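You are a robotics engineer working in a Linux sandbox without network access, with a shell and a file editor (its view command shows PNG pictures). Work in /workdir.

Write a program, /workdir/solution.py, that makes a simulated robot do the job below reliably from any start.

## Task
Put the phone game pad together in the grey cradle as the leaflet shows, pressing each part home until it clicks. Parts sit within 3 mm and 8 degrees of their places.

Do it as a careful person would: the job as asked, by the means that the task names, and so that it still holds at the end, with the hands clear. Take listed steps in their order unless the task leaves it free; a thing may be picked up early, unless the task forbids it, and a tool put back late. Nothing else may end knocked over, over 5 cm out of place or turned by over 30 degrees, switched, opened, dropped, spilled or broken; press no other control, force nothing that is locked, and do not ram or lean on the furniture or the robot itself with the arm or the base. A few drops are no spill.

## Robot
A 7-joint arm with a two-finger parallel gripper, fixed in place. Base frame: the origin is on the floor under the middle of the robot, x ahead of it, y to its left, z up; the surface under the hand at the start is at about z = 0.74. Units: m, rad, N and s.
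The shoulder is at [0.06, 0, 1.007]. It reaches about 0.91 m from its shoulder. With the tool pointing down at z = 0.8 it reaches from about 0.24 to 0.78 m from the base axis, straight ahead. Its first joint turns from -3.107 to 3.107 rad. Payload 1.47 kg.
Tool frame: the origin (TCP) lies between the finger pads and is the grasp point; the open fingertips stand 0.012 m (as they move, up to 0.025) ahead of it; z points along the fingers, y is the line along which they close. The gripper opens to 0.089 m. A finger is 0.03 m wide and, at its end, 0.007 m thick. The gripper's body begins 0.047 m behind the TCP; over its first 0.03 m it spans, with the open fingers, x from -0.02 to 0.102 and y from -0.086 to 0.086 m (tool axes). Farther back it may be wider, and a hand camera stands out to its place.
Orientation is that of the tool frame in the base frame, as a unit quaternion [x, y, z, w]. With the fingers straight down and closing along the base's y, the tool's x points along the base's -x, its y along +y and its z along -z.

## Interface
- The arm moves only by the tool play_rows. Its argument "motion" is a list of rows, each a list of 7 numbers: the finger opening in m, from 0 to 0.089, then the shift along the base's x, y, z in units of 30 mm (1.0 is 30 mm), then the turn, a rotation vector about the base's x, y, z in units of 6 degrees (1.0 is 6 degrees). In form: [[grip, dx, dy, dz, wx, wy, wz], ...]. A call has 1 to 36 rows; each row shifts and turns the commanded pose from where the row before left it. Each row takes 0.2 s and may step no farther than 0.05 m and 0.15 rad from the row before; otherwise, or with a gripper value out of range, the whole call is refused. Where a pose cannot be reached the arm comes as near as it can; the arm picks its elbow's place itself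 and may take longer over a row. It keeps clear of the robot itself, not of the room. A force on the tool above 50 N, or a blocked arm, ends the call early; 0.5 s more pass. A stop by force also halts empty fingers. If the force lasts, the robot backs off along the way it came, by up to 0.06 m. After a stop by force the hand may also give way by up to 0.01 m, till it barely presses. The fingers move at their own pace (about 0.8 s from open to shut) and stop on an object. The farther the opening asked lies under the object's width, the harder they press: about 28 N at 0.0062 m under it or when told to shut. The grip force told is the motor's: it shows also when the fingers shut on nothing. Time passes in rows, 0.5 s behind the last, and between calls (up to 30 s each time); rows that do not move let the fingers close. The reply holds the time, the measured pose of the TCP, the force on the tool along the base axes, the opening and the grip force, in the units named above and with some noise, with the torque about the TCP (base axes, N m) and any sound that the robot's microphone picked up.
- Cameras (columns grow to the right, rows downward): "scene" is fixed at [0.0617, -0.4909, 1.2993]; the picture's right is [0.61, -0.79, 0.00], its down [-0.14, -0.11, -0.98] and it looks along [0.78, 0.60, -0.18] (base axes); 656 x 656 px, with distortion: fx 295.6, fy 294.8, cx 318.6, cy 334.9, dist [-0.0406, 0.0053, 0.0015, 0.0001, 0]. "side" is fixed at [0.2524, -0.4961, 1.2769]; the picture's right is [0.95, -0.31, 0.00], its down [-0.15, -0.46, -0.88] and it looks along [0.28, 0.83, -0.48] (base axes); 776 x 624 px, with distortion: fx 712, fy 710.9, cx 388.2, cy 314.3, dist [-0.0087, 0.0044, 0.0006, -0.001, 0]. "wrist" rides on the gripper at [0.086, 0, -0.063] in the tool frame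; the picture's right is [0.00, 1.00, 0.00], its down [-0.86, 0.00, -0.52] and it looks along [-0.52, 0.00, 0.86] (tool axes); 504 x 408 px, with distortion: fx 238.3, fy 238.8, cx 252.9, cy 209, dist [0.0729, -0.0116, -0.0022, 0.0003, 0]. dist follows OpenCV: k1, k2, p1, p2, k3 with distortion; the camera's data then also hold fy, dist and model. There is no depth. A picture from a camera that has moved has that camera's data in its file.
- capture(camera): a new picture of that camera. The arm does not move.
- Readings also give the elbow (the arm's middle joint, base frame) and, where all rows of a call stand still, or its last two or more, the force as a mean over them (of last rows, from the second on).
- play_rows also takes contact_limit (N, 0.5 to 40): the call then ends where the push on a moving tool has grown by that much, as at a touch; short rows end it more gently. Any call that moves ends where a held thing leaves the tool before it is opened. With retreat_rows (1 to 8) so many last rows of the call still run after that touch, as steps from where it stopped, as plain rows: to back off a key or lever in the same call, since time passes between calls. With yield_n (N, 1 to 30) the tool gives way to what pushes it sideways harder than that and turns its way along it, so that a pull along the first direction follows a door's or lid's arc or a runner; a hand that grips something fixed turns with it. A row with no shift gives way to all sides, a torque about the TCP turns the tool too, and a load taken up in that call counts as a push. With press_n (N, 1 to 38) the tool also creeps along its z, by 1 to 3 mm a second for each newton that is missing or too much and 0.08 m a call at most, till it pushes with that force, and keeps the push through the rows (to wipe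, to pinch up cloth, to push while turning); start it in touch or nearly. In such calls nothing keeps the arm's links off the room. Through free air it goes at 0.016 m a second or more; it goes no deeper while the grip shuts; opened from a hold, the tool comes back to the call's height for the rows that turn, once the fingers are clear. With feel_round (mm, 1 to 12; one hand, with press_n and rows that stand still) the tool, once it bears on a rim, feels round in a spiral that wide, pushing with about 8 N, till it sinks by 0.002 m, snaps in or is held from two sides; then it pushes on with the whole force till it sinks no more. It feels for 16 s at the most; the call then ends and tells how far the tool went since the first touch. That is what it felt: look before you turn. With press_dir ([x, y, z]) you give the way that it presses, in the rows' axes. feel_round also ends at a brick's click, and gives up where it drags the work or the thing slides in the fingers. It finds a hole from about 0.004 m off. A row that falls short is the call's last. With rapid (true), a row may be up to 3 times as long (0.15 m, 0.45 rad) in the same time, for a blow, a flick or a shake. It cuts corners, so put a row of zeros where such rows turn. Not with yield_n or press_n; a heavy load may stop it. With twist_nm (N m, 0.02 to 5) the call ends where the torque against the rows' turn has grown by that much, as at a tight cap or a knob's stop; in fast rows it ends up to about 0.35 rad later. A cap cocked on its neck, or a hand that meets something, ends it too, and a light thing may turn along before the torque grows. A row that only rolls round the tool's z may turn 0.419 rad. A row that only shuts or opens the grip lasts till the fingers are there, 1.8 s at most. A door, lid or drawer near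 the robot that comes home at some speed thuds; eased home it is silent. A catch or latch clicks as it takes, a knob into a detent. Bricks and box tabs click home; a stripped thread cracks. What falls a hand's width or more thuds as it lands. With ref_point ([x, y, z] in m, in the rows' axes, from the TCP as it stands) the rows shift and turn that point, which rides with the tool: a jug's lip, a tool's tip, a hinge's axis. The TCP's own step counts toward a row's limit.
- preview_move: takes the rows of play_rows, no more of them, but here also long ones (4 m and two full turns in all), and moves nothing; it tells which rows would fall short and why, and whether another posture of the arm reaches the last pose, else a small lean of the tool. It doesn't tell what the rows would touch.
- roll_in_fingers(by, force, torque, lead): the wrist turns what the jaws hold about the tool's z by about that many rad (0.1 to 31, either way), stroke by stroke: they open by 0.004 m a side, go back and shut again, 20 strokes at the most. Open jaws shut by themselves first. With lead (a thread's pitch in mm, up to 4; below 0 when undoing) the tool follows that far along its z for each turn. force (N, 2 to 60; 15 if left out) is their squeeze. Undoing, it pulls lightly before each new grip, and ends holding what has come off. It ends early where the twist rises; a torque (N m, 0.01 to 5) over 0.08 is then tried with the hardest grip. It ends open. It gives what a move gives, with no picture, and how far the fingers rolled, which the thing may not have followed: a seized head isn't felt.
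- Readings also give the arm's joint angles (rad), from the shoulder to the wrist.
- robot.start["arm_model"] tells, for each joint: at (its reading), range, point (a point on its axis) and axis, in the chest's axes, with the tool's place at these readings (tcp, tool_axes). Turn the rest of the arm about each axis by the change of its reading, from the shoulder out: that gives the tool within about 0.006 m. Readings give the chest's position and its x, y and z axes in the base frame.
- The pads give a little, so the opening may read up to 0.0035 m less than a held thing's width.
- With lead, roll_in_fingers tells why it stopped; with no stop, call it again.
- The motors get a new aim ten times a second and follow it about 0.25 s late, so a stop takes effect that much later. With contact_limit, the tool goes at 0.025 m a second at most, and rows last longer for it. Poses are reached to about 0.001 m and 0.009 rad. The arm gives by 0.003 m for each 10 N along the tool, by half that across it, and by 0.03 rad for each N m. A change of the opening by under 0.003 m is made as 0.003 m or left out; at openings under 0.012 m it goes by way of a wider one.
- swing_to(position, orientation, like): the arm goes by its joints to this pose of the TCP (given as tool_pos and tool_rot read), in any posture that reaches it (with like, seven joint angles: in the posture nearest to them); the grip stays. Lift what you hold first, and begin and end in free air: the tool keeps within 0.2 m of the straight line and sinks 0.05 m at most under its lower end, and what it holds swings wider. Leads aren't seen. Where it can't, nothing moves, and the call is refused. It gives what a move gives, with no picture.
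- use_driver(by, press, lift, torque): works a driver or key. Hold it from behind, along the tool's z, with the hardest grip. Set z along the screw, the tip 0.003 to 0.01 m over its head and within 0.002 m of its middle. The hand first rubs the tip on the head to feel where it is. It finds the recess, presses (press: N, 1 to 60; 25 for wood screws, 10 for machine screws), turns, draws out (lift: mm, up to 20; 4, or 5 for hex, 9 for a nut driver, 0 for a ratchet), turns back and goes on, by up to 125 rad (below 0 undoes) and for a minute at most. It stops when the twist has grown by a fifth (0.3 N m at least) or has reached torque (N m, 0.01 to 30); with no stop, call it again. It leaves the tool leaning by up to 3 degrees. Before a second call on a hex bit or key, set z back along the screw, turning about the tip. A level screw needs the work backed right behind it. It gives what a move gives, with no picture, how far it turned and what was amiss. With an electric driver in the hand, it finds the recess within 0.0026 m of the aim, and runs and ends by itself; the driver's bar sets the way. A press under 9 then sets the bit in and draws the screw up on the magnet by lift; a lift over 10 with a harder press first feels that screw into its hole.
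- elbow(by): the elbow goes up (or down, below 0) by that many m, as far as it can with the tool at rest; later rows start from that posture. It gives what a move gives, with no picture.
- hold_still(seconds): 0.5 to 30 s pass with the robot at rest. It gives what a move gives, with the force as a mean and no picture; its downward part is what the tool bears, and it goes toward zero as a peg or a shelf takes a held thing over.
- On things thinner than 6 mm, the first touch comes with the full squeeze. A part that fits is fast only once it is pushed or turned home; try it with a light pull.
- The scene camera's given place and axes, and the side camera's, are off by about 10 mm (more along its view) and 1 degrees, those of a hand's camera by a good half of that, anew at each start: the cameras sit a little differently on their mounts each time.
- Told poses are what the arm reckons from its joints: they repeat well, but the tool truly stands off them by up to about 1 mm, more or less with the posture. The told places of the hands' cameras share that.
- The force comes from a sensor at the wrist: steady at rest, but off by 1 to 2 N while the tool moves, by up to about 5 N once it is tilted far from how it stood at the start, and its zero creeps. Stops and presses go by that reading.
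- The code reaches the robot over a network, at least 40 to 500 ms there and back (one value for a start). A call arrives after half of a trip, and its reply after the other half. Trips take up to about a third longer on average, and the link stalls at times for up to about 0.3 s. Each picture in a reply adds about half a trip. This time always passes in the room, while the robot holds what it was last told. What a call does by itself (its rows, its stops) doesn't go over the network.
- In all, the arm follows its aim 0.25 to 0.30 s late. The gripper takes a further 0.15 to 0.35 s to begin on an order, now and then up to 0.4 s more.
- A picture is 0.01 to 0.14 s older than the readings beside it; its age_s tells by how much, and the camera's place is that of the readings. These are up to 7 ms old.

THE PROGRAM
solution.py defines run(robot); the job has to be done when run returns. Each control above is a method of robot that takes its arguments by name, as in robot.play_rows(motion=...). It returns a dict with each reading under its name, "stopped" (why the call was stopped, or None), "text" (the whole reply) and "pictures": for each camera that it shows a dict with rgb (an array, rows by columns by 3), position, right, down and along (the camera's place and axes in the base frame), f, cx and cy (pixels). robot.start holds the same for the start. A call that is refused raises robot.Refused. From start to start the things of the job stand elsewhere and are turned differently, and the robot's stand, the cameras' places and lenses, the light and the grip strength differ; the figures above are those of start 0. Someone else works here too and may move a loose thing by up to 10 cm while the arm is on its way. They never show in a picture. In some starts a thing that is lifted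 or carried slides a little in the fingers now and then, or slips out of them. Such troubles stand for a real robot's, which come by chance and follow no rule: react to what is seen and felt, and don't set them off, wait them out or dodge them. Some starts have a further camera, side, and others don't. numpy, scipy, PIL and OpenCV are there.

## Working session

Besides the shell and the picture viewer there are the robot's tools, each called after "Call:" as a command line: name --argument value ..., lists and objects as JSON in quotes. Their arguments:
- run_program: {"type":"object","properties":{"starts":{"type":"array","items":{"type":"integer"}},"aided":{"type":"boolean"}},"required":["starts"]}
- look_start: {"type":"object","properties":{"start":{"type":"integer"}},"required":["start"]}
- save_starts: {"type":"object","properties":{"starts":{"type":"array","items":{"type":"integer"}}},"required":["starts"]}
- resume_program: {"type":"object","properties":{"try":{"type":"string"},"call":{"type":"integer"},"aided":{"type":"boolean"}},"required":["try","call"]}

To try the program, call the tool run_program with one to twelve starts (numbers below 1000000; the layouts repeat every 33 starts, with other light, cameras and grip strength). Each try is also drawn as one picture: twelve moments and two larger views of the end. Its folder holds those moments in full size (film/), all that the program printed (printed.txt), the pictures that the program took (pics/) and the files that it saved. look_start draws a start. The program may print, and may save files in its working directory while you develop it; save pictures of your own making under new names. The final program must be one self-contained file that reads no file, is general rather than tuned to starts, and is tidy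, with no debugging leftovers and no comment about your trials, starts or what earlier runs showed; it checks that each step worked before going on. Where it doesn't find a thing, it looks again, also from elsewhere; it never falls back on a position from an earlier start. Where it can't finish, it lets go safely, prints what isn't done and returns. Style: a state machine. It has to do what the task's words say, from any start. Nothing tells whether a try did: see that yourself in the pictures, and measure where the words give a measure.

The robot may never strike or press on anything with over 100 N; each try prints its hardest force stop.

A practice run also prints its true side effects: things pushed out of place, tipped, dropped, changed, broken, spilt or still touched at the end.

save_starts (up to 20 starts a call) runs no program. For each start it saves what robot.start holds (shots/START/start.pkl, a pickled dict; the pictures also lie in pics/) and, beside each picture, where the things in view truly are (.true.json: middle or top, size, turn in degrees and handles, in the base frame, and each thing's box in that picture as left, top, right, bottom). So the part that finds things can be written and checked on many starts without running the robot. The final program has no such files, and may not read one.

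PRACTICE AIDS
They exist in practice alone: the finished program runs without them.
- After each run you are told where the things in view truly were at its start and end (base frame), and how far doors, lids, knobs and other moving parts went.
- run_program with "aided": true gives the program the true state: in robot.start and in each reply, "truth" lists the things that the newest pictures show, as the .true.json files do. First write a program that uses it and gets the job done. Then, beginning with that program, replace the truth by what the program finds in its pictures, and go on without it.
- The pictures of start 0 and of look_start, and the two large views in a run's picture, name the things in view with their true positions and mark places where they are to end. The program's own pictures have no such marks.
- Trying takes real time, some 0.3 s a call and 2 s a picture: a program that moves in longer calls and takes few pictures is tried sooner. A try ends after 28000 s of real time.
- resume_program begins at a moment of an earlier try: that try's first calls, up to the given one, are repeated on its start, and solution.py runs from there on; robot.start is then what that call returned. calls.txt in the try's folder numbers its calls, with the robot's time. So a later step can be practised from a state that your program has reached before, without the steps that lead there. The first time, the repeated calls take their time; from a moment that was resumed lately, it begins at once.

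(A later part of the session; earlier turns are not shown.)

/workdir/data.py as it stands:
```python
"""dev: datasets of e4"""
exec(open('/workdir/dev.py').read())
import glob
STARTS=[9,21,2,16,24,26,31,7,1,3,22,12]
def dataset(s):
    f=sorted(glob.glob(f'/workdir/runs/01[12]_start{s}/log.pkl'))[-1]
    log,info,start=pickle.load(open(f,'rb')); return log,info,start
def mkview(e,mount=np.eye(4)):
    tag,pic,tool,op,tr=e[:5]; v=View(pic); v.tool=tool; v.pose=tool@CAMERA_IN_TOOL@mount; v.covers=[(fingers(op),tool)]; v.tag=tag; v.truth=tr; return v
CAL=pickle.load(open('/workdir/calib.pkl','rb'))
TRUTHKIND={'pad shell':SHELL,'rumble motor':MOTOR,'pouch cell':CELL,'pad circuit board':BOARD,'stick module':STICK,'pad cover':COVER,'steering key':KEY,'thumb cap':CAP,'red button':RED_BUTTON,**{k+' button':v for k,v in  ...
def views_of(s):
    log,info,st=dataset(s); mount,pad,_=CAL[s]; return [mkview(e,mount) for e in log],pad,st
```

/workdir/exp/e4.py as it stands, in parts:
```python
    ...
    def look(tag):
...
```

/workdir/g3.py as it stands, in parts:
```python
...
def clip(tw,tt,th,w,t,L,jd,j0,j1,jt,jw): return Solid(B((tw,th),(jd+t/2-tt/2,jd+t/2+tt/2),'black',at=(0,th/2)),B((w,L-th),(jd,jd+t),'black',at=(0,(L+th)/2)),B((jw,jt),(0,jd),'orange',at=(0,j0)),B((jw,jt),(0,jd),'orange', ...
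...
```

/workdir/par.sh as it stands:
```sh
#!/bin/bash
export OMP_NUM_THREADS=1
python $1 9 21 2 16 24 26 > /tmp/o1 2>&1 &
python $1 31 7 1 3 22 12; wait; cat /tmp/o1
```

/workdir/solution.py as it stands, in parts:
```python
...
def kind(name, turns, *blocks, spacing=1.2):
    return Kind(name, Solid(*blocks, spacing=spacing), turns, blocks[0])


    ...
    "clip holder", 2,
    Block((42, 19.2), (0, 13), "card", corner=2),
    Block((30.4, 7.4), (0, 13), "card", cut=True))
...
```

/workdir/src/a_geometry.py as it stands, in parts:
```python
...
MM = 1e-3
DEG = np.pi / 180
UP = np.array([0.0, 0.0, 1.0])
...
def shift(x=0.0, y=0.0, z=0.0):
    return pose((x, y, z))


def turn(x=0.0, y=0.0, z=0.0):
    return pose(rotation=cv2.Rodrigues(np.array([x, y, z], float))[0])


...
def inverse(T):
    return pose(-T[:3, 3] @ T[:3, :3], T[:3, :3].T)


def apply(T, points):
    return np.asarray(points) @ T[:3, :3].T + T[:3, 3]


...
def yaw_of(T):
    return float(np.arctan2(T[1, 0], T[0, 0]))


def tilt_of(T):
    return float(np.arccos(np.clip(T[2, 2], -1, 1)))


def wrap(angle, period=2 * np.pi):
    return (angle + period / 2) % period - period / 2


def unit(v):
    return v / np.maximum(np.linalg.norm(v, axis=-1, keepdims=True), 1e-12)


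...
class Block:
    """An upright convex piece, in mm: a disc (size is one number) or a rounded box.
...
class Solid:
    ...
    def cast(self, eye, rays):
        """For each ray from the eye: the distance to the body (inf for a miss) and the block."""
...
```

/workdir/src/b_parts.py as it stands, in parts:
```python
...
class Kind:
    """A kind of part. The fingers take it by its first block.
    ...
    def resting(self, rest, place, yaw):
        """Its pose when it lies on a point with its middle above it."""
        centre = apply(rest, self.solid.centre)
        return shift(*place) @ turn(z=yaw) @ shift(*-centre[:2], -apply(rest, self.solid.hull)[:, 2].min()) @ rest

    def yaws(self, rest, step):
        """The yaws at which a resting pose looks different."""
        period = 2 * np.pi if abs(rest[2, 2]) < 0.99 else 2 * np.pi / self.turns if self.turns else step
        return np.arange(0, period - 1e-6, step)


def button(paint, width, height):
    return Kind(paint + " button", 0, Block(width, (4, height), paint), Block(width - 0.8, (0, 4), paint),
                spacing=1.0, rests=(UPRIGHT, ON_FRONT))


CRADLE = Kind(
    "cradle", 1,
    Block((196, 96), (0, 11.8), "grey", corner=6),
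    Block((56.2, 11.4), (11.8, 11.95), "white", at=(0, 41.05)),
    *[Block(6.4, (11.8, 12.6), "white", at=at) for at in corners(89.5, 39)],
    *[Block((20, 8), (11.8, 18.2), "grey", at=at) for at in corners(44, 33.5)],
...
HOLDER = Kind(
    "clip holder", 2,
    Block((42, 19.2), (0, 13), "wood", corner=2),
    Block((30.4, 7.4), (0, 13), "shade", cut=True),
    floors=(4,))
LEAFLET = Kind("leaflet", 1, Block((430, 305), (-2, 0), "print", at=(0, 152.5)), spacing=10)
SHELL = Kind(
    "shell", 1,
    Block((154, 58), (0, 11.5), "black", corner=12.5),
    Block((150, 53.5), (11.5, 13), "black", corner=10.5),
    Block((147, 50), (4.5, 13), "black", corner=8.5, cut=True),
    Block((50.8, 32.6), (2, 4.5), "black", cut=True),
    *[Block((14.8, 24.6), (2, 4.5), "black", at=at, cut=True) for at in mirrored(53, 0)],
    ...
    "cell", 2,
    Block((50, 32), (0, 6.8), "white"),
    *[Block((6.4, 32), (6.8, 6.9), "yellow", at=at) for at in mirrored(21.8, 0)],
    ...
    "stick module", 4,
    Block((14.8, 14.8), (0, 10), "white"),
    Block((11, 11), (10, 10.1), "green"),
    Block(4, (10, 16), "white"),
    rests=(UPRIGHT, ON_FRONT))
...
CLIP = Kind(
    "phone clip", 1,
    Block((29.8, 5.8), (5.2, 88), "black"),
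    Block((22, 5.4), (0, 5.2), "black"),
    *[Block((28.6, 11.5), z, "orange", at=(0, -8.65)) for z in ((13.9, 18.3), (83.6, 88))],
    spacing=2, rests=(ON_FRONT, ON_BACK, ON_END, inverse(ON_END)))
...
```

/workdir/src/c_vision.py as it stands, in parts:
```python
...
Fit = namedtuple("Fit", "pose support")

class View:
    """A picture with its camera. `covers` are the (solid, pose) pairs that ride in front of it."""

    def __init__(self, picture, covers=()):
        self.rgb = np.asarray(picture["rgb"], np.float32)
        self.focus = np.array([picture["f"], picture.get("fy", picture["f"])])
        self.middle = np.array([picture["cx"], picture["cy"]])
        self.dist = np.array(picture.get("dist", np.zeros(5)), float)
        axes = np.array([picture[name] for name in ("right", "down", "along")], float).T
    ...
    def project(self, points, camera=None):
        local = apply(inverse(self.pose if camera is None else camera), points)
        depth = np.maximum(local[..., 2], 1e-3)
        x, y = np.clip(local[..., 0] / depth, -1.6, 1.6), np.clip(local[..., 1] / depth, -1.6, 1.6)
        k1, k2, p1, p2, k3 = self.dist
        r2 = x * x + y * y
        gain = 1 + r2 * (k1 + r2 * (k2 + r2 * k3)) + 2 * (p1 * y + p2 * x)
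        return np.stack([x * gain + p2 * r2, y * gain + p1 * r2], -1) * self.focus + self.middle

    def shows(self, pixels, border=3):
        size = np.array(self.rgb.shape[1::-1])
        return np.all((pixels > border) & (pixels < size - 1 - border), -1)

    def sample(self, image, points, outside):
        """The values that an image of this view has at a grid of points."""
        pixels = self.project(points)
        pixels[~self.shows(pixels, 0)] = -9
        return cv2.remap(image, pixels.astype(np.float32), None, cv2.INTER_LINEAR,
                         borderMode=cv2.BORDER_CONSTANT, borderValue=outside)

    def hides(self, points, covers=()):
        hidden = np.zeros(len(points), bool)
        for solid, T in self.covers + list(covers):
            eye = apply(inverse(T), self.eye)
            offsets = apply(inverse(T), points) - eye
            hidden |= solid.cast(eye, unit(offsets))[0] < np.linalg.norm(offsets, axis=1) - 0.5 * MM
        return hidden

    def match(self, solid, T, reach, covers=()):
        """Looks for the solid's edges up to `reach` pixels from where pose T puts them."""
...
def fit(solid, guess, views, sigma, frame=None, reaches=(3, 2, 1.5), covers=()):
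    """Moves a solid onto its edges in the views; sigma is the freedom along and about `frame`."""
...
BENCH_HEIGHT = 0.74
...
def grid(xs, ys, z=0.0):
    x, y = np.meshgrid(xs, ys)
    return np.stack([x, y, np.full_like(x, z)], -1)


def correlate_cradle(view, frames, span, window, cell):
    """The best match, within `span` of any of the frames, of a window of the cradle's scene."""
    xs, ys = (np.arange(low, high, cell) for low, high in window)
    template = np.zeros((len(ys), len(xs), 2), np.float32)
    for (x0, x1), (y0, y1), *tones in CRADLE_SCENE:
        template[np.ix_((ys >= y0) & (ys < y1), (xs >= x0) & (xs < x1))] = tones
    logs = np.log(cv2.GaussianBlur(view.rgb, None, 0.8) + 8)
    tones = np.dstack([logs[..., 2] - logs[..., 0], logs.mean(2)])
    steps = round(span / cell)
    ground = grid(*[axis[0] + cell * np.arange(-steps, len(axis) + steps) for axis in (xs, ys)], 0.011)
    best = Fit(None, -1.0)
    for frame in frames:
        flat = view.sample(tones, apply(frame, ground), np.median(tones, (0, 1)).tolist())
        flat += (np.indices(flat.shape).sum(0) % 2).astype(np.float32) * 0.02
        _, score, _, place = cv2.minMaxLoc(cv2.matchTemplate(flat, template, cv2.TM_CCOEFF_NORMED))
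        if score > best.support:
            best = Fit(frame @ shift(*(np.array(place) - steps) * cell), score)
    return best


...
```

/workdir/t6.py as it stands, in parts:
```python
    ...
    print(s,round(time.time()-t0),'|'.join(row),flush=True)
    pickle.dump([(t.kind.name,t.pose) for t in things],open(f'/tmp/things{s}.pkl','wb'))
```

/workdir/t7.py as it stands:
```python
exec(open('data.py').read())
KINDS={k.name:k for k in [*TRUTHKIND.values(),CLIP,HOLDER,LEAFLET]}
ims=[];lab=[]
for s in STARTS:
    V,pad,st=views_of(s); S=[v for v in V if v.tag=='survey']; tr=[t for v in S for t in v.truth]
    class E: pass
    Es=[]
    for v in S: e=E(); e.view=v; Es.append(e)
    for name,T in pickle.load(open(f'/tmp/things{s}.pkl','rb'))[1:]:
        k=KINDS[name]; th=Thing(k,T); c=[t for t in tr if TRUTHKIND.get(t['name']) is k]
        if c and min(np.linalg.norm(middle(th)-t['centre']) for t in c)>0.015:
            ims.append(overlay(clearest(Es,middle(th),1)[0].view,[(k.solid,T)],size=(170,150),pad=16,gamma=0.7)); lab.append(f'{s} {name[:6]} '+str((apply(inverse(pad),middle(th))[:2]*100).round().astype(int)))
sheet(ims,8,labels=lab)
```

View /workdir/v/a.png

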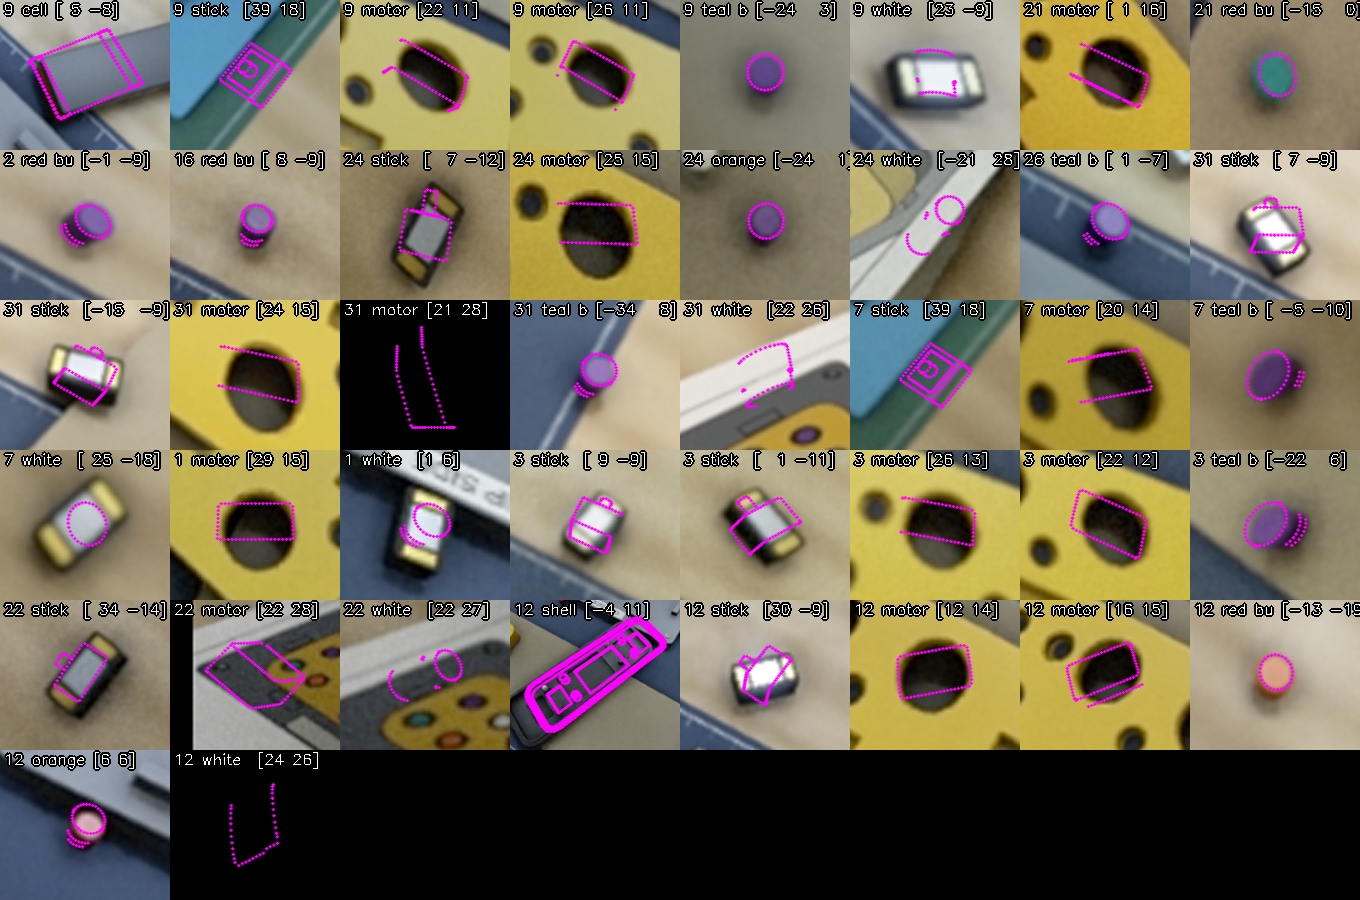

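```bash
cd /workdir && python - <<'EOF'
s=open('src/c_vision.py').read()
s=s.replace('''    def sample(self, image, points, outside):
        """The values that an image of this view has at a grid of points."""
        pixels = self.project(points)
        pixels[~self.shows(pixels, 0)] = -9
        return cv2.remap(image, pixels.astype(np.float32), None, cv2.INTER_LINEAR,
                         borderMode=cv2.BORDER_CONSTANT, borderValue=outside)

''','')
s=s.replace('''class View:''','''def sample(image, pixels, outside=0):
    return cv2.remap(image, pixels.astype(np.float32), None, cv2.INTER_LINEAR,
                     borderMode=cv2.BORDER_CONSTANT, borderValue=outside)


class View:''')
s=s.replace('view.sample(tones, apply(frame, ground), np','sample(tones, view.project(apply(frame, ground)), np')
open('src/c_vision.py','w').write(s)
s=open('src/b_parts.py').read()
s=s.replace('(0, 13), "wood", corner=2)','(0, 13), "card", corner=2)').replace('"shade", cut','"black", cut')
s=s.replace('Block((50, 32), (0, 6.8), "white")','Block((50, 32), (0, 6.8), "pale")').replace('(0, 10), "white")','(0, 10), "pale")').replace('(10, 16), "white")','(10, 16), "pale")')
s=s.replace('''def button(paint, width, height):
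    return Kind(paint + " button", 0,''','''def button(colour, width, height):
    paint = "pale" if colour == "white" else colour
    return Kind(colour + " button", 0,''')
open('src/b_parts.py','w').write(s)
EOF
cat > src/c2_search.py <<'EOF'


# ---------------------------------------------------------------- finding parts by their paints

# The looks of each paint relative to the cradle's grey: warmth, greenness and log brightness,
# and their spreads along the hue, across the hue and in brightness
PAINTS = {
    "mat": [(-0.42, 0.0, -0.4, 0.1, 0.03, 0.3)],
    "wood": [(0.47, 0.08, 0.35, 0.1, 0.03, 0.33), (0.3, 0.05, 0.68, 0.06, 0.025, 0.15)],
    "black": [(0.02, 0.0, -0.9, 0.11, 0.04, 0.45), (0.25, 0.04, -1.3, 0.15, 0.05, 0.45),
              (0.0, 0.0, -0.15, 0.08, 0.03, 0.25)],
    "white": [(0.09, 0.01, 0.6, 0.09, 0.025, 0.3)],
    "blue": [(-1.1, -0.06, -0.3, 0.22, 0.05, 0.35)],
    "green": [(-0.23, 0.48, -0.2, 0.18, 0.1, 0.4)],
    "teal": [(-0.8, 0.5, -0.5, 0.3, 0.13, 0.6)],
    "purple": [(-0.2, -0.55, -0.4, 0.2, 0.12, 0.7)],
    "red": [(1.35, -0.5, -0.5, 0.38, 0.12, 0.6), (0.65, -0.2, 0.3, 0.2, 0.07, 0.3)],
    "orange": [(1.55, 0.08, -0.3, 0.35, 0.09, 0.6), (0.85, 0.0, 0.5, 0.2, 0.05, 0.25)],
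    "yellow": [(1.3, 0.42, 0.2, 0.3, 0.07, 0.4), (0.6, 0.18, 0.75, 0.15, 0.04, 0.3)],
}
# Surfaces that look like any of several paints; pale ones take on the tint of the bench
BLENDS = {"pale": ("white", "wood", "mat"), "grey": ("black", "white"), "any": tuple(PAINTS)}

Thing = namedtuple("Thing", "kind pose")
Match = namedtuple("Match", "pose amount share")


def middle(thing):
    return apply(thing.pose, thing.kind.solid.centre)


def solids(things):
    return [(thing.kind.solid, thing.pose) for thing in things]


def cradle_grey(views, pad):
    plate = apply(pad, grid(np.linspace(-0.07, 0.07, 15), np.linspace(-0.025, 0.025, 6), 0.012))
    return np.nanmedian([sample(view.rgb, view.project(plate), (np.nan,) * 3) for view in views], (0, 1, 2))


def log_likelihood(tones, mean, spreads):
    cos, sin = unit(np.array(mean[:2] if np.hypot(*mean[:2]) > 0.2 else [1, 0.17])).tolist()
    warmth, greenness, light = (tone - value for tone, value in zip(tones, mean))
    offsets = cos * warmth + sin * greenness, cos * greenness - sin * warmth, light
    squares = sum((offset / spread) ** 2 for offset, spread in zip(offsets, spreads))
    return -4.5 * np.log1p(squares / 6) - float(np.log(np.prod(spreads)))


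class Evidence:
    """Where a view speaks for (1) or against (-1) each paint, beyond what known things explain."""

    def __init__(self, view, grey, known=()):
        self.view = view
        red, green, blue = np.log(cv2.GaussianBlur(view.rgb, None, 0.6) / grey + 0.12).transpose(2, 0, 1)
        tones = red - blue, green - (red + blue) / 2, (red + green + blue) / 3
        odds = np.array([np.max([log_likelihood(tones, look[:3], look[3:]) for look in looks], 0)
                         for looks in PAINTS.values()])
        chances = np.exp(0.7 * (odds - odds.max(0)))
        chances = dict(zip(PAINTS, chances / chances.sum(0)))
        self.bench = chances["wood"] + chances["mat"]
        self.images = {}
        for paint in [*PAINTS, *BLENDS]:
            members = BLENDS.get(paint, [paint])
            chance = sum(chances[member] for member in members)
            self.images[paint] = 2 * chance - 1 - (self.bench if "wood" in members else 0)
        self.images["any"][:] = 0
        for solid, T in view.covers + solids(known):
            self.explain(solid, T)

    def explain(self, solid, T):
        """Takes the pixels of a known thing out: they count only for paints that it has not."""
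        mask = np.zeros(self.bench.shape, np.uint8)
        for block in solid.blocks:
            if not block.cut:
                outline = cv2.convexHull(self.view.project(apply(T, block.vertices)).round().astype(np.int32))
                cv2.fillConvexPoly(mask, outline, 1)
                cv2.polylines(mask, [outline], True, 1, 3)
        mask = mask > 0
        own = {"black"}.union(*[BLENDS.get(block.paint, [block.paint]) for block in solid.blocks])
        for paint, image in self.images.items():
            image[mask] = 0 if own & set(BLENDS.get(paint, [paint])) else np.maximum(image[mask], 0)

    def weigh(self, solid, T, offsets, fineness):
        """The area of a solid's image, and for each offset the evidence in it less that round it."""
        eye = apply(inverse(T), self.view.eye)
        sight = solid.centre - eye
        spans = solid.hull - solid.centre
        spans -= np.outer(spans @ unit(sight), unit(sight))
        across = np.linalg.svd(spans, full_matrices=False)[2][:2]
        low = (spans @ across.T).min(0) * 1.1 - 3 * MM
        size = (spans @ across.T).max(0) * 1.1 + 3 * MM - low
        cell = np.sqrt(np.prod(size)) / fineness
        fan = grid(*[start + np.arange(cell / 2, length, cell) for start, length in zip(low, size)])
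        rays = unit(sight + fan[..., :2].reshape(-1, 2) @ across)
        depth, block = solid.cast(eye, rays)
        inside = block >= 0
        points = apply(T, eye + rays * np.where(inside, depth, np.linalg.norm(sight))[:, None])
        pixels = self.view.project(points)
        flow = (self.view.project(points + MM * np.eye(3)[:, None]) - pixels) / MM
        pixels = pixels + np.tensordot(offsets, flow, 1)
        total = -np.maximum(0, sample(self.images[solid.paints[0]], pixels[:, ~inside])).sum(1)
        for paint in set(solid.paints[block[inside]]):
            total += sample(self.images[paint], pixels[:, solid.paints[block] == paint]).sum(1)
        return inside.sum() * cell ** 2, total * cell ** 2


def best_match(solid, poses, evidences, offsets=np.zeros((1, 3)), fineness=18):
    """The pose and offset with the most evidence; `share` is its part of what there could be."""
    best = None
    for T in poses:
        areas, amounts = zip(*[evidence.weigh(solid, T, offsets, fineness) for evidence in evidences])
        amount = np.mean(amounts, 0)
        if best is None or amount.max() > best.amount:
            best = Match(shift(*offsets[amount.argmax()]) @ T, amount.max(), amount.max() / np.mean(areas))
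    return best


def square(span, count, heights=(0,)):
    steps = np.linspace(-span, span, count)
    return np.vstack([grid(steps, steps, z).reshape(-1, 3) for z in heights])


def about_middle(solid, T, motion):
    centre = apply(T, solid.centre)
    return shift(*centre) @ motion @ shift(*-centre) @ T


def search(kind, rest, place, evidences, span):
    """The best way for a part to lie in one resting pose within a span of a place."""
    solid, floor = kind.solid, kind.floors.mean()
    step = (10 if solid.radius > 0.02 else 20) * DEG
    count = 2 * int(span / max(1.5 * MM, solid.radius / 20)) + 3
    found = best_match(solid, [kind.resting(rest, place + floor * UP, yaw) for yaw in kind.yaws(rest, step)],
                       evidences, square(span, count)).pose
    return best_match(solid, [about_middle(solid, found, turn(z=k * step / 3)) for k in range(-2, 3)],
                      evidences, square(4 * span / count, 9, kind.floors - floor), fineness=26)


def spots(kind, evidences, pad, area, count):
    """The places on the bench where the kind's paints stand out most, and how exact they are."""
    solid, cell = kind.solid, 2 * MM
    narrow, long = np.sort(np.abs(apply(kind.rests[0], solid.high - solid.low)[:2]))
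    ground = apply(pad, grid(*[np.arange(low, high, cell) for low, high in area], kind.floors.mean() + 8 * MM))
    total = seen = 0
    for evidence in evidences:
        pixels = evidence.view.project(ground)
        total += sample(np.max([evidence.images[paint] for paint in set(solid.paints[:-1])], 0), pixels)
        seen += evidence.view.shows(pixels)
    mean = np.maximum(0, total / np.maximum(seen, 2)).astype(np.float32)
    heat = cv2.GaussianBlur(mean, None, narrow / cell / 3.5) - cv2.GaussianBlur(mean, None, long / cell / 1.5)
    places = []
    for _ in range(count):
        row, column = np.unravel_index(heat.argmax(), heat.shape)
        places.append(np.r_[ground[row, column, :2], pad[2, 3]])
        cv2.circle(heat, (int(column), int(row)), int(long * 0.7 / cell), -1, -1)
    return places, long / 2 - 0.3 * narrow + 2 * MM


def clearest(evidences, point, count):
    """The views that show a point best."""
    def badness(evidence):
        view = evidence.view
        hidden = not view.shows(view.project(point), 20) or view.hides(point[None])[0]
        return np.linalg.norm(point - view.eye) + hidden
    ranked = sorted(evidences, key=badness)[:count]
    return ranked[:1] + [evidence for evidence in ranked[1:] if badness(evidence) < 1]


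def find(kind, evidences, pad, area):
    """The likeliest pose of a part of this kind anywhere in an area of the bench."""
    places, span = spots(kind, evidences, pad, area, 3 if kind.solid.radius > 0.025 else 7)
    matches = []
    for rest in kind.rests:
        matches += [search(kind, rest, place, clearest(evidences, place, 3), span) for place in places]
        best = max(matches, key=lambda match: match.amount * abs(match.share))
        if best.share > 0.35:
            break
    return best


def find_leaflet(evidences, pad):
    """The leaflet stands behind the mat, where the bench does not show."""
    xs = np.arange(-0.36, 0.36, 2 * MM)
    strip = apply(pad, grid(xs, np.arange(0.24, 0.26, 2 * MM)))
    pixels = [evidence.view.project(strip) for evidence in evidences]
    covered = sum(sample(0.5 - evidence.bench, p) for evidence, p in zip(evidences, pixels))
    seen = sum(evidence.view.shows(p) for evidence, p in zip(evidences, pixels))
    x = xs[np.convolve((covered / np.maximum(seen, 1)).mean(0), np.ones(215), "same").argmax()]
    return Thing(LEAFLET, pad @ shift(x, 0.228) @ turn(x=61 * DEG))
EOF
sed -i 's/"card", corner/"any", corner/; s/"print"/"any"/; s/"hand"/"any"/' src/b_parts.py; ./par.sh t6.py;  OMP_NUM_THREADS=1 python t7.py
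```

```text
31 87 shel 0.52|cove 0.79|boar 0.40|cell 0.46|clip 0.59|key 0.60 D3|modu 0.04 D242 T90/0|modu -0.18 D153 Y-24|cap 0.57|cap 0.57|moto 0.28 D394 T180/0 Y-77|moto 0.12 D5 T90/15 Y33|hold 0.00|red 0.51|ora 0.31 D5|tea 0.08|whi 0.41 D675 T90/0|pur 0.70
7 112 shel 0.54|cove 0.79|boar 0.50|cell 0.45|clip 0.49|key 0.54|modu 0.16 D360 T90/0 Y-18|modu 0.07 D185 T90/0 Y22|cap 0.45|cap 0.44|moto 0.48|moto 0.05 D69|hold 0.00|red 0.35|ora 0.73|tea 0.08 D414 T90/0|whi 0.39 D572|pur 0.23
1 90 shel 0.71|cove 0.81|boar 0.56|cell 0.50|clip 0.52|key 0.58|modu 0.05 D133 T90/0 Y14|modu 0.01 D70 T90/0|cap 0.62|cap 0.61|moto 0.20|moto 0.10|hold 0.00|red 0.73|ora 0.74|tea 0.63|whi 0.19 D508 T90/0|pur 0.38
3 121 shel 0.60 D6 Y179|cove 0.87 D3|boar 0.38|cell 0.45|clip 0.52|key 0.52|modu 0.34 D282 T90/0|modu 0.14 D124 T90/0|cap 0.49|cap 0.46 D5|moto 0.09 D319 T90/0 Y33|moto 0.07|hold 0.00|red 0.43|ora 0.77|tea 0.02 D704 T90/0|whi 0.28|pur 0.32
22 74 shel 0.54 Y179|cove 0.80 D3|boar 0.51|cell 0.43|clip 0.55|key 0.64|modu 0.16|modu -0.01 D176 T90/0 Y34|cap 0.50|cap 0.50|moto 0.20 D396 T90/0 Y27|moto 0.16|hold 0.00|red 0.70|ora 0.59|tea 0.44|whi 0.16|pur 0.36
12 55 shel 0.49 D8 Y-179|cove 0.51|boar 0.43|cell 0.39|clip 0.64|key 0.64|modu 0.15|modu 0.13|cap 0.54|cap 0.46|moto 0.12 D359 T90/0|moto 0.07|hold 0.00|red 0.60 D6|ora 0.72|tea 0.11|whi 0.36 D493 T90/0|pur 0.51 D5
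9 89 shel 0.41 D4 Y179|cove 0.81|boar 0.41|cell 0.30|clip 0.46|key 0.42|modu -0.03 D204 T90/0 Y33|modu 0.06 D378 T90/0 Y-17|cap 0.59|cap 0.58|moto 0.21 D365 T90/0|moto 0.10|hold 0.00|red 0.67|ora 0.70|tea -0.06 D556 T90/0|whi 0.21 D600|pur 0.61
21 112 shel 0.65|cove 0.88|boar 0.52|cell 0.50|clip 0.50|key 0.62|modu 0.03|modu 0.01 D103 T90/0 Y-29|cap 0.55|cap 0.50|moto 0.15|moto 0.09|hold 0.00|red 0.48|ora 0.77|tea 0.24|whi 0.17 D257 T90/0|pur 0.48 T0/90
2 85 shel 0.46 D4 Y180|cove 0.83|boar 0.48|cell 0.48|clip 0.56|key 0.66|modu 0.10 D157 T90/0 Y-30|modu 0.04 D149 T90/0|cap 0.65|cap 0.59|moto 0.33 D415 T180/0 Y26|moto 0.18|hold 0.00|red 0.57 T0/90|ora 0.74|tea 0.20 D3|whi 0.41 D474 T90/0|pur 0.33
16 98 shel 0.39 D6 Y180|cove 0.64|boar 0.50|cell 0.55 D5|clip 0.59|key 0.58|modu 0.06 D287 T90/0 Y22|modu 0.19|cap 0.62|cap 0.53|moto 0.23|moto 0.22|hold 0.00|red 0.58|ora 0.74|tea 0.25|whi 0.39 D656 T90/0|pur 0.25
24 89 shel 0.54 Y-178|cove 0.78|boar 0.51|cell 0.52|clip 0.59|key 0.60|modu 0.05|modu 0.12|cap 0.68|cap 0.64|moto 0.27 D423 T90/0 Y-29|moto 0.21|hold 0.00|red 0.61|ora 0.54 T0/90|tea -0.02 D753 T90/0|whi 0.32 D403 T90/0|pur 0.59
26 72 shel 0.49 D3|cove 0.81 D4|boar 0.42 D3|cell 0.45|clip 0.49|key 0.33 D3|modu 0.12|modu -0.18 D325|cap 0.64|cap 0.49|moto 0.29|moto 0.13|hold 0.00|red 0.45|ora 0.76|tea 0.48 D6 T0/90|whi 0.36 D459 T90/0|pur 0.62
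```

View /workdir/v/a.png

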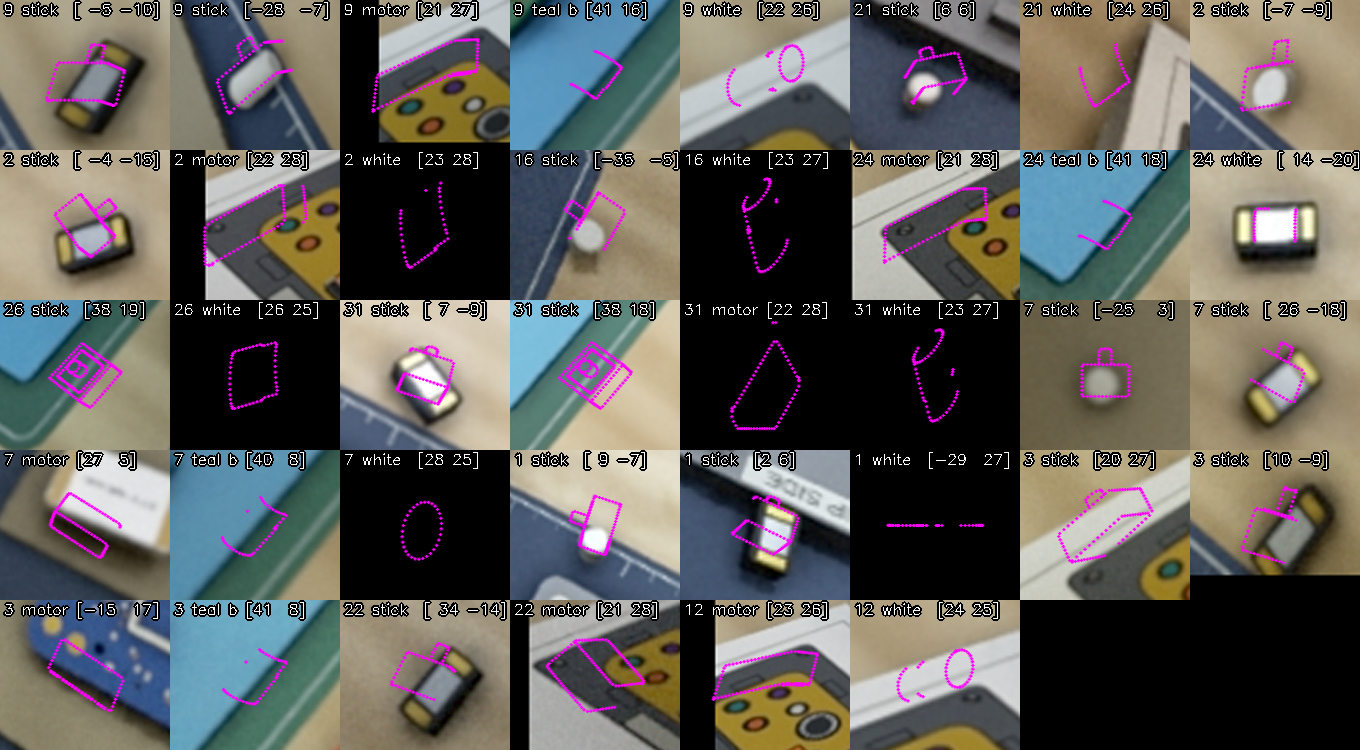

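```bash
cd /workdir && python - <<'EOF'
s=open('src/c_vision.py').read()
s=s.replace('''        depth = np.maximum(local[..., 2], 1e-3)
        x, y = np.clip(local[..., 0] / depth, -1.6, 1.6), np.clip(local[..., 1] / depth, -1.6, 1.6)
''','''        depth = np.maximum(local[..., 2], np.hypot(local[..., 0], local[..., 1]) / 1.8 + 1e-6)
        x, y = local[..., 0] / depth, local[..., 1] / depth
''')
open('src/c_vision.py','w').write(s)
s=open('src/b_parts.py').read()
s=s.replace('''LEAFLET = Kind("leaflet", 1, Block((430, 305), (-2, 0), "any", at=(0, 152.5)), spacing=10)''','''LEAFLET = Kind(
    "leaflet", 1,
    *[Block((108, 102), (-2, 0), "any", at=(x, y)) for x in (-162, -54, 54, 162) for y in (51, 153, 255)],
    spacing=20)''')
open('src/b_parts.py','w').write(s)
s=open('src/c2_search.py').read()
i=s.index('        odds = np.array(['); j=s.index('        for solid, T in view.covers + solids(known)')
s=s[:i]+'''        odds = {paint: np.max([log_likelihood(tones, look[:3], look[3:]) for look in looks], 0)
                for paint, looks in PAINTS.items()}
        bench = np.maximum(odds.pop("mat"), odds.pop("wood"))
        likeliest = np.max(list(odds.values()), 0)
        self.bench = np.tanh((bench - likeliest) / 3)
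        self.images = {paint: np.tanh(np.minimum(odds[paint] - bench, 1.2 * (odds[paint] - likeliest) + 5) / 3)
                       for paint in odds}
        self.images["pale"] = np.maximum(self.images["white"], -0.5 * (1 - self.bench))
        self.images["grey"] = np.maximum(self.images["white"], self.images["black"])
        self.images["any"] = np.zeros_like(bench)
'''+s[j:]
s=s.replace('''# Surfaces that look like any of several paints; pale ones take on the tint of the bench
BLENDS = {"pale": ("white", "wood", "mat"), "grey"''','''# Surfaces that look like any of several paints; pale ones may also take on the tint of the bench
BLENDS = {"pale": ("white",), "grey"''')
s=s.replace("sample(0.5 - evidence.bench, p)","sample(-evidence.bench, p)")
s=s.replace("if best.share > 0.35:","if best.share > 0.3:")
open('src/c2_search.py','w').write(s)
EOF
./par.sh t6.py;  OMP_NUM_THREADS=1 python t7.py
```

```text
31 104 shel 0.84|cove 0.78|boar 0.49|cell 0.51|clip 0.78|key 0.73|modu 0.37|modu 0.18 D243 T90/0 Y9|cap 0.72|cap 0.69|moto 0.28 D3 T180/15 Y26|moto 0.23 D344 T180/15 Y-87|hold 0.00|red 0.75|ora 0.51 D5|tea 0.45 T0/90|whi 0.29 D4 T90/0|pur 0.82 D5
7 58 shel 0.72 D4 Y-179|cove 0.77|boar 0.59|cell 0.55|clip 0.62|key 0.77|modu 0.21|modu 0.49|cap 0.64|cap 0.52|moto 0.56|moto 0.29|hold 0.00|red 0.72|ora 0.67|tea 0.37|whi 0.39|pur 0.60
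1 47 shel 0.84|cove 0.81|boar 0.59|cell 0.58|clip 0.70|key 0.78|modu 0.40|modu 0.40|cap 0.75|cap 0.75|moto 0.46|moto 0.40|hold 0.00|red 0.77|ora 0.78|tea 0.71|whi 0.30|pur 0.71
3 59 shel 0.84 D3|cove 0.84 D3|boar 0.47|cell 0.58|clip 0.67|key 0.74|modu 0.48|modu 0.47|cap 0.59|cap 0.55 D5|moto 0.31|moto 0.28|hold 0.00|red 0.71|ora 0.74|tea 0.42|whi 0.31 D3|pur 0.67
22 62 shel 0.74 D3 Y179|cove 0.78 D7|boar 0.57|cell 0.43|clip 0.70|key 0.75|modu 0.43|modu 0.18|cap 0.70|cap 0.69|moto 0.42|moto 0.40|hold 0.00|red 0.78|ora 0.65|tea 0.74|whi 0.13 D659 T90/0|pur 0.68
12 59 shel 0.69 Y178|cove 0.80|boar 0.46|cell 0.42|clip 0.76|key 0.78|modu 0.33|modu 0.30|cap 0.72|cap 0.60|moto 0.31|moto 0.14|hold 0.00|red 0.57 D6|ora 0.72|tea 0.58|whi 0.13|pur 0.54 D5
9 90 shel 0.69|cove 0.81|boar 0.50|cell 0.23|clip 0.73|key 0.65|modu 0.27|modu 0.19 Y10|cap 0.72|cap 0.67|moto 0.33|moto 0.23|hold 0.00|red 0.70|ora 0.78|tea 0.49|whi 0.11 D4|pur 0.76
21 57 shel 0.81 D3|cove 0.70 Y179|boar 0.61|cell 0.63|clip 0.63|key 0.76|modu 0.42|modu 0.42|cap 0.71|cap 0.67|moto 0.41|moto 0.35|hold 0.00|red 0.63|ora 0.76|tea 0.73|whi 0.59 D3|pur 0.35 T0/90
2 49 shel 0.77 Y180|cove 0.82|boar 0.54|cell 0.53|clip 0.75|key 0.77|modu 0.39|modu 0.25 Y-14|cap 0.75|cap 0.73|moto 0.40|moto 0.39|hold 0.00|red 0.46 T0/90|ora 0.81|tea 0.44 D4|whi 0.27 D4|pur 0.63
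16 51 shel 0.70|cove 0.70|boar 0.55|cell 0.69 D3|clip 0.78|key 0.75|modu 0.44|modu 0.27|cap 0.78|cap 0.70|moto 0.46|moto 0.45|hold 0.00|red 0.76|ora 0.70|tea 0.49 T0/90|whi 0.39|pur 0.59
24 59 shel 0.71 Y-178|cove 0.76|boar 0.51|cell 0.62|clip 0.75|key 0.78|modu 0.35|modu 0.28|cap 0.82|cap 0.76|moto 0.50|moto 0.39|hold 0.00|red 0.78|ora 0.37 T0/90|tea 0.51|whi 0.02|pur 0.78
26 67 shel 0.76 D3|cove 0.80|boar 0.47 D3|cell 0.53|clip 0.71|key 0.72|modu 0.36 D4|modu 0.33|cap 0.77|cap 0.61|moto 0.55|moto 0.35|hold 0.00|red 0.72|ora 0.72|tea 0.45 D6 T0/90|whi 0.32 D4|pur 0.72
```

View /workdir/v/a.png

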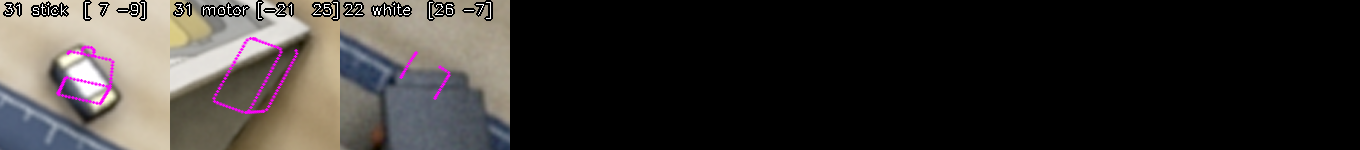

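```bash
cd /workdir && python - <<'EOF'
s=open('src/c2_search.py').read()
s=s.replace('''    "wood": [(0.47, 0.08, 0.35, 0.1, 0.03, 0.33), (0.3, 0.05, 0.68, 0.06, 0.025, 0.15)],''','''    "wood": [(0.48, 0.08, 0.35, 0.085, 0.03, 0.33)],''')
i=s.index('def log_likelihood'); j=s.index('class Evidence')
s=s[:i]+'''def tones_of(rgb, grey):
    red, green, blue = np.log(rgb / grey + 0.12).astype(np.float32).transpose(2, 0, 1)
    return np.array([red - blue, green - (red + blue) / 2, (red + green + blue) / 3])


def log_likelihood(offsets, spreads):
    squares = sum((offset / spread) ** 2 for offset, spread in zip(offsets, spreads))
    return -4.5 * np.log1p(squares / 6) - float(np.log(np.prod(spreads)))


def paint_likelihood(tones, look):
    cos, sin = unit(np.array(look[:2] if np.hypot(*look[:2]) > 0.2 else [1, 0.17])).tolist()
    warmth, greenness, light = (tone - value for tone, value in zip(tones, look))
    return log_likelihood((cos * warmth + sin * greenness, cos * greenness - sin * warmth, light), look[3:])


'''+s[j:]
i=s.index('        red, green, blue = np.log(cv2.Gauss'); j=s.index('        likeliest = ')
s=s[:i]+'''        tones = tones_of(cv2.GaussianBlur(view.rgb, None, 0.6), grey)
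        odds = {paint: np.max([paint_likelihood(tones, look) for look in looks], 0)
                for paint, looks in PAINTS.items()}
        around = tones_of(cv2.medianBlur(view.rgb.astype(np.uint8), 61), grey)
        gloss = log_likelihood(tones - around, (0.06, 0.025, 0.15)) - 99 * (np.abs(around[0] - 0.33) > 0.15)
        bench = np.max([odds.pop("mat"), odds.pop("wood"), gloss], 0).astype(np.float32)
'''+s[j:]
open('src/c2_search.py','w').write(s)
EOF
export OMP_NUM_THREADS=1; python -m cProfile -s tottime t6.py 31 | head -22 | cut -c1-330 & python t6.py 22 24; wait
```

```text
22 47 shel 0.74 D3 Y179|cove 0.78 D7|boar 0.58|cell 0.57|clip 0.70|key 0.76|modu 0.44|modu 0.41|cap 0.70|cap 0.70|moto 0.46|moto 0.46|hold 0.00|red 0.80|ora 0.65|tea 0.74|whi 0.43|pur 0.68
31 48 shel 0.84|cove 0.78|boar 0.50|cell 0.56|clip 0.78|key 0.74|modu 0.37|modu 0.20 D243 T90/0 Y9|cap 0.73|cap 0.69|moto 0.33 D340 T90/15 Y86|moto 0.29 D4 T180/15 Y26|hold 0.00|red 0.74|ora 0.51 D5|tea 0.45 T0/90|whi 0.50 D3|pur 0.83 D5
         2228426 function calls (2213738 primitive calls) in 50.316 seconds

   Ordered by: internal time

   ncalls  tottime  percall  cumtime  percall filename:lineno(function)
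     5039   17.070    0.003   42.548    0.008 c2_search.py:91(weigh)
    14269   13.597    0.001   13.597    0.001 {remap}
     5039    2.778    0.001    2.892    0.001 numeric.py:1002(tensordot)
    13549    2.220    0.000    3.386    0.000 c_vision.py:30(project)
    68381    1.789    0.000    1.789    0.000 {method 'reduce' of 'numpy.ufunc' objects}
    44450    1.783    0.000    1.783    0.000 {method 'astype' of 'numpy.ndarray' objects}
     5649    1.500    0.000    2.938    0.001 a_geometry.py:169(cast)
    30048    0.866    0.000    0.873    0.000 a_geometry.py:48(apply)
    11610    0.761    0.000    0.761    0.000 {method 'reduceat' of 'numpy.ufunc' objects}
     5061    0.472    0.000    0.656    0.000 _linalg.py:1689(svd)
    19030    0.328    0.000    0.358    0.000 shape_base.py:380(stack)
      252    0.249    0.001    0.353    0.001 c2_search.py:78(explain)
       12    0.245    0.020    0.245    0.020 {medianBlur}
     2202    0.232    0.000    0.685    0.000 c_vision.py:39(shows)
    10962    0.227    0.000    0.284    0.000 _stride_tricks_impl.py:340(_broadcast_to)
    24605    0.217    0.000    0.403    0.000 _linalg.py:2623(norm)
24 46 shel 0.71 Y-178|cove 0.76|boar 0.52|cell 0.64|clip 0.76|key 0.77|modu 0.46|modu 0.39|cap 0.82|cap 0.75|moto 0.52|moto 0.42|hold 0.00|red 0.78|ora 0.37 T0/90|tea 0.51|whi 0.46|pur 0.79
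```

```bash
cd /workdir && python - <<'EOF'
s=open('src/b_parts.py').read()
s=s.replace('Block((30.4, 7.4), (0, 13), "black", cut=True)','Block((30.4, 7.4), (13, 13.05), "black")')
open('src/b_parts.py','w').write(s)
s=open('src/c2_search.py').read()
s=s.replace("return places, long / 2 - 0.3 * narrow + 2 * MM","return places, 0.3 * long - 0.1 * narrow + 2 * MM")
s=s.replace("None, narrow / cell / 3.5)","None, (narrow + long) / cell / 7)")
i=s.index('def find_leaflet')
s=s[:i]+'''def find_leaflet(evidences, pad):
    """The leaflet leans behind the mat, where the bench does not show."""
    xs = np.arange(-0.36, 0.36, 2 * MM)
    stand = pad @ shift(y=0.232) @ turn(x=61 * DEG)
    strip = apply(stand, grid(xs, np.arange(0.01, 0.05, 2 * MM)))
    pixels = [evidence.view.project(strip) for evidence in evidences]
    covered = sum(sample(-evidence.bench, p) for evidence, p in zip(evidences, pixels))
    seen = sum(evidence.view.shows(p) for evidence, p in zip(evidences, pixels))
    x = xs[np.convolve((covered / np.maximum(seen, 1)).mean(0), np.ones(215), "same").argmax()]
    return Thing(LEAFLET, stand @ shift(x))


LOCKED = 1e-6


def refine(kind, guess, evidences, covers):
    """The pose of a loose part near a guess, from close views, and how well it explains them."""
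    solid, views = kind.solid, [evidence.view for evidence in evidences]
    place = np.r_[apply(guess, solid.centre)[:2], BENCH_HEIGHT]

    def rated(T, tilt, handicap):
        found = fit(solid, T, views, [2 * MM] * 3 + [tilt, tilt, 0.05 if kind.turns or tilt_of(T) > 1 else LOCKED],
                    covers=covers)
        share = best_match(solid, [found.pose], evidences, fineness=60).share
        return Fit(found.pose, found.support + share - handicap)

    flat = []
    for rest in kind.rests:
        found = search(kind, rest, place, evidences, 4 * MM + solid.radius / 10).pose
        flat += [rated(about_middle(solid, found, turn(z=yaw)), LOCKED, 0 if rest is kind.rests[0] else 0.05)
                 for yaw in ((0, np.pi) if len(kind.yaws(rest, np.pi)) > 1 else (0,))]
    best = max(flat, key=lambda f: f.support)
    slope = min(15 * DEG, 4 * MM / solid.radius)
    tilted = [rated(about_middle(solid, best.pose, turn(slope * np.cos(a), slope * np.sin(a))), slope, 0.06)
              for a in np.arange(6) * 60 * DEG]
    return max([best, *tilted], key=lambda f: f.support), flat, tilted
'''
open('src/c2_search.py','w').write(s)
EOF
cat > t8.py <<'EOF'
exec(open('data.py').read())
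import time,sys
KINDS={k.name:k for k in [*TRUTHKIND.values(),CLIP,HOLDER,LEAFLET]}
for s in [int(a) for a in sys.argv[1:]] or STARTS:
    V,pad,st=views_of(s); t0=time.time(); grey=cradle_grey(V[:9],pad)
    things=[Thing(KINDS[n],T) for n,T in pickle.load(open(f'/tmp/things{s}.pkl','rb'))]+[Thing(CRADLE,pad)]
    row=[]; out=[]
    for i,v in enumerate(V):
        if not v.tag.startswith('close '): continue
        name=v.tag[6:]; k=TRUTHKIND.get(name)
        if k is None: continue
        c=[t for t in v.truth if t['name']==name]
        if not c: continue
        t=min(c,key=lambda t:np.linalg.norm(v.eye-t['centre'])); P=np.array(t['centre'])
        if np.linalg.norm(v.eye-P)>0.24: continue
        vs=[v]+([V[i+1]] if i+1<len(V) and V[i+1].tag.startswith('close2') else [])
        if len(vs)==1:
            o=[w for w in V[9:] if w is not v and w.shows(w.project(P),30) and w.project(P)[1]<240 and unit(P-w.eye)@unit(P-v.eye)<0.9]
            vs+=sorted(o,key=lambda w:np.linalg.norm(w.eye-P))[:1]
        near=[th for th in things if 0.012<np.linalg.norm(middle(th)-P)<th.kind.solid.radius+k.solid.radius+0.04 and not(th.kind is k and k.solid.radius>0.025)]
        E=[Evidence(w,grey,near) for w in vs]
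        f,flat,tilted=refine(k,shift(*(P+np.random.randn(3)*0.002-k.solid.centre)),E,solids(near))
        d=(apply(f.pose,k.solid.centre)-P)*1000; txt=f"{k.name.split()[-1][:4] if 'butt' not in k.name else k.name[:3]} {f.support:.2f}"
        if np.hypot(*d[:2])>1.8 or abs(d[2]-(pad[2,3]-0.74)*1000)>1.6: txt+=' D'+str(d.round().astype(int))
        if abs(tilt_of(f.pose)/DEG-t['tilt'])>2 or t['tilt']>2: txt+=f" T{tilt_of(f.pose)/DEG:.0f}/{t['tilt']:.0f}({max(x.support for x in flat):.2f},{max(x.support for x in tilted):.2f})"
        if k.turns and t['tilt']<20 and abs(wrap(yaw_of(f.pose)-t['yaw']*DEG,2*np.pi/k.turns))>3*DEG: txt+=f" Y{wrap(yaw_of(f.pose)-t['yaw']*DEG,2*np.pi/k.turns)/DEG:.0f}"
        row.append(txt); out.append((k.name,f.pose,[V.index(w) for w in vs],t,txt))
    print(s,round(time.time()-t0),'|'.join(row),flush=True); pickle.dump(out,open(f'/tmp/ref{s}.pkl','wb'))
EOF
./par.sh t6.py | grep -oE "^[0-9]+ [0-9]+|[a-z]+ [-0-9.]+ D[0-9]{2,}[^|]*|hold [-0-9.]+" | tr '\n' ' '; echo; ./par.sh t8.py
```

```text
31 62 modu 0.20 D243 T90/0 Y9 moto 0.06 D295 T180/0 Y57 hold 0.10 7 53 modu 0.30 D360 T90/0 Y-11 hold 0.04 whi 0.19 D247 T90/0 1 42 hold 0.12 3 41 hold 0.04 whi 0.06 D362 T90/0 22 36 hold 0.10 12 39 hold 0.12 9 55 hold 0.10 21 52 hold 0.09 2 44 hold 0.13 16 37 hold 0.12 24 36 hold 0.11 26 38 hold 0.09 
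31 1 whi 1.14 T16/0(1.07,1.14)
7 1 cap 1.32 D[-1 -1  1] T16/0(1.29,1.32)
1 20 ora 1.54 T3/0(1.53,1.54)|boar 1.53|key 1.70|cap 1.63|modu 1.46 T19/19(1.03,1.46)|pur 1.47|tea 1.33 T6/0(1.32,1.33)|cap 1.59|moto 1.49|red 1.54 T3/0(1.50,1.54)|shel 1.28|modu 1.37|whi 0.81 T7/0(0.81,0.81)|cell 1.70|cove 1.68|moto 1.58
3 28 cap 1.02 T101/17(0.84,1.02)|tea 1.48|pur 1.24 D[-2  3 -6] T3/0(1.17,1.24)|ora 1.57|boar 1.38|cap 1.16|key 1.63|moto 1.53|shel 1.30|whi 1.54|moto 1.49|modu 1.46|modu 1.44|cove 1.47|cell 1.49|red 1.47 T4/0(1.38,1.47)
22 2 cap 1.28
12 25 key 1.67|cap 1.63|boar 1.42|whi 1.38|tea 1.58 T3/0(1.53,1.58)|ora 1.49|pur 1.28 T3/0(1.13,1.28)|cap 1.08|shel 1.31|red 1.48 T7/0(1.41,1.48)|moto 1.40|modu 1.42|cove 1.59|modu 1.35|cell 1.37|moto 1.60
9 22 cap 1.44|whi 1.41 T85/90(1.39,1.41)|pur 1.60|boar 1.41|cap 1.63|ora 1.44|key 1.35|tea 1.51 T4/0(1.49,1.51)|moto 1.60|shel 1.18|modu 1.34|modu 1.11|moto 1.47|cove 1.55 T4/4(1.21,1.55)|cell 1.44|red 1.40 T7/0(1.35,1.40)
21 28 pur 1.10 T89/90(1.06,1.10)|cap 1.64|key 1.60|boar 1.54|ora 1.38 T4/0(1.34,1.38)|tea 1.51 T2/0(1.50,1.51)|cap 1.66|modu 1.49|cove 1.65|shel 1.42|whi 1.43|modu 1.09|cell 1.58|moto 1.42|moto 1.48|red 1.54 T5/0(1.49,1.54)
2 24 tea 1.43|cap 1.57|ora 1.59 T3/0(1.57,1.59)|key 1.63|boar 1.52|cap 1.64|red 1.32 T91/90(1.29,1.32)|whi 1.31|moto 1.68|pur 1.58 T4/0(1.56,1.58)|shel 1.40|modu 1.50|modu 1.08|cove 1.50|cell 1.65|moto 1.40
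16 23 ora 0.73 D[ 0 -4  2]|whi 1.40 D[ 1  0 -4] T3/0(1.39,1.40)|cap 1.62|boar 1.50|key 1.69|tea 1.35 T86/90(1.33,1.35)|modu 1.32|cap 0.71 T10/0(0.70,0.71)|shel 1.37|moto 1.48|modu 1.27|pur 1.57 T5/0(1.53,1.57)|cove 1.63|moto 1.55|cell 1.51|red 1.52 T6/0(1.49,1.52)
24 32 key 1.64|cap 1.53|tea 1.55 T3/0(1.53,1.55)|cap 1.46|pur 1.56|ora 1.54 T90/90(1.54,1.53)|whi 1.52|boar 1.39|modu 1.38|shel 1.37|moto 1.65|moto 1.65|red 1.60|cove 1.59|cell 1.54|modu 1.56 D[ 0 -1  2]
26 27 ora 0.93 D[ 2 -2  0] T14/0(0.81,0.93)|boar 1.44 D[ 1 -1  1]|tea 1.22 D[ 2 -1 -1] T89/90(1.15,1.22)|whi 1.57 D[ 2 -1  0] T5/0(1.50,1.57)|cap 1.58|key 1.68|cap 1.04|modu 1.36|pur 1.47|shel 1.31 D[ 2 -1  1]|modu 1.33|moto 1.51|moto 1.69|cell 1.25|cove 1.59|red 1.56 T5/0(1.52,1.56)
```

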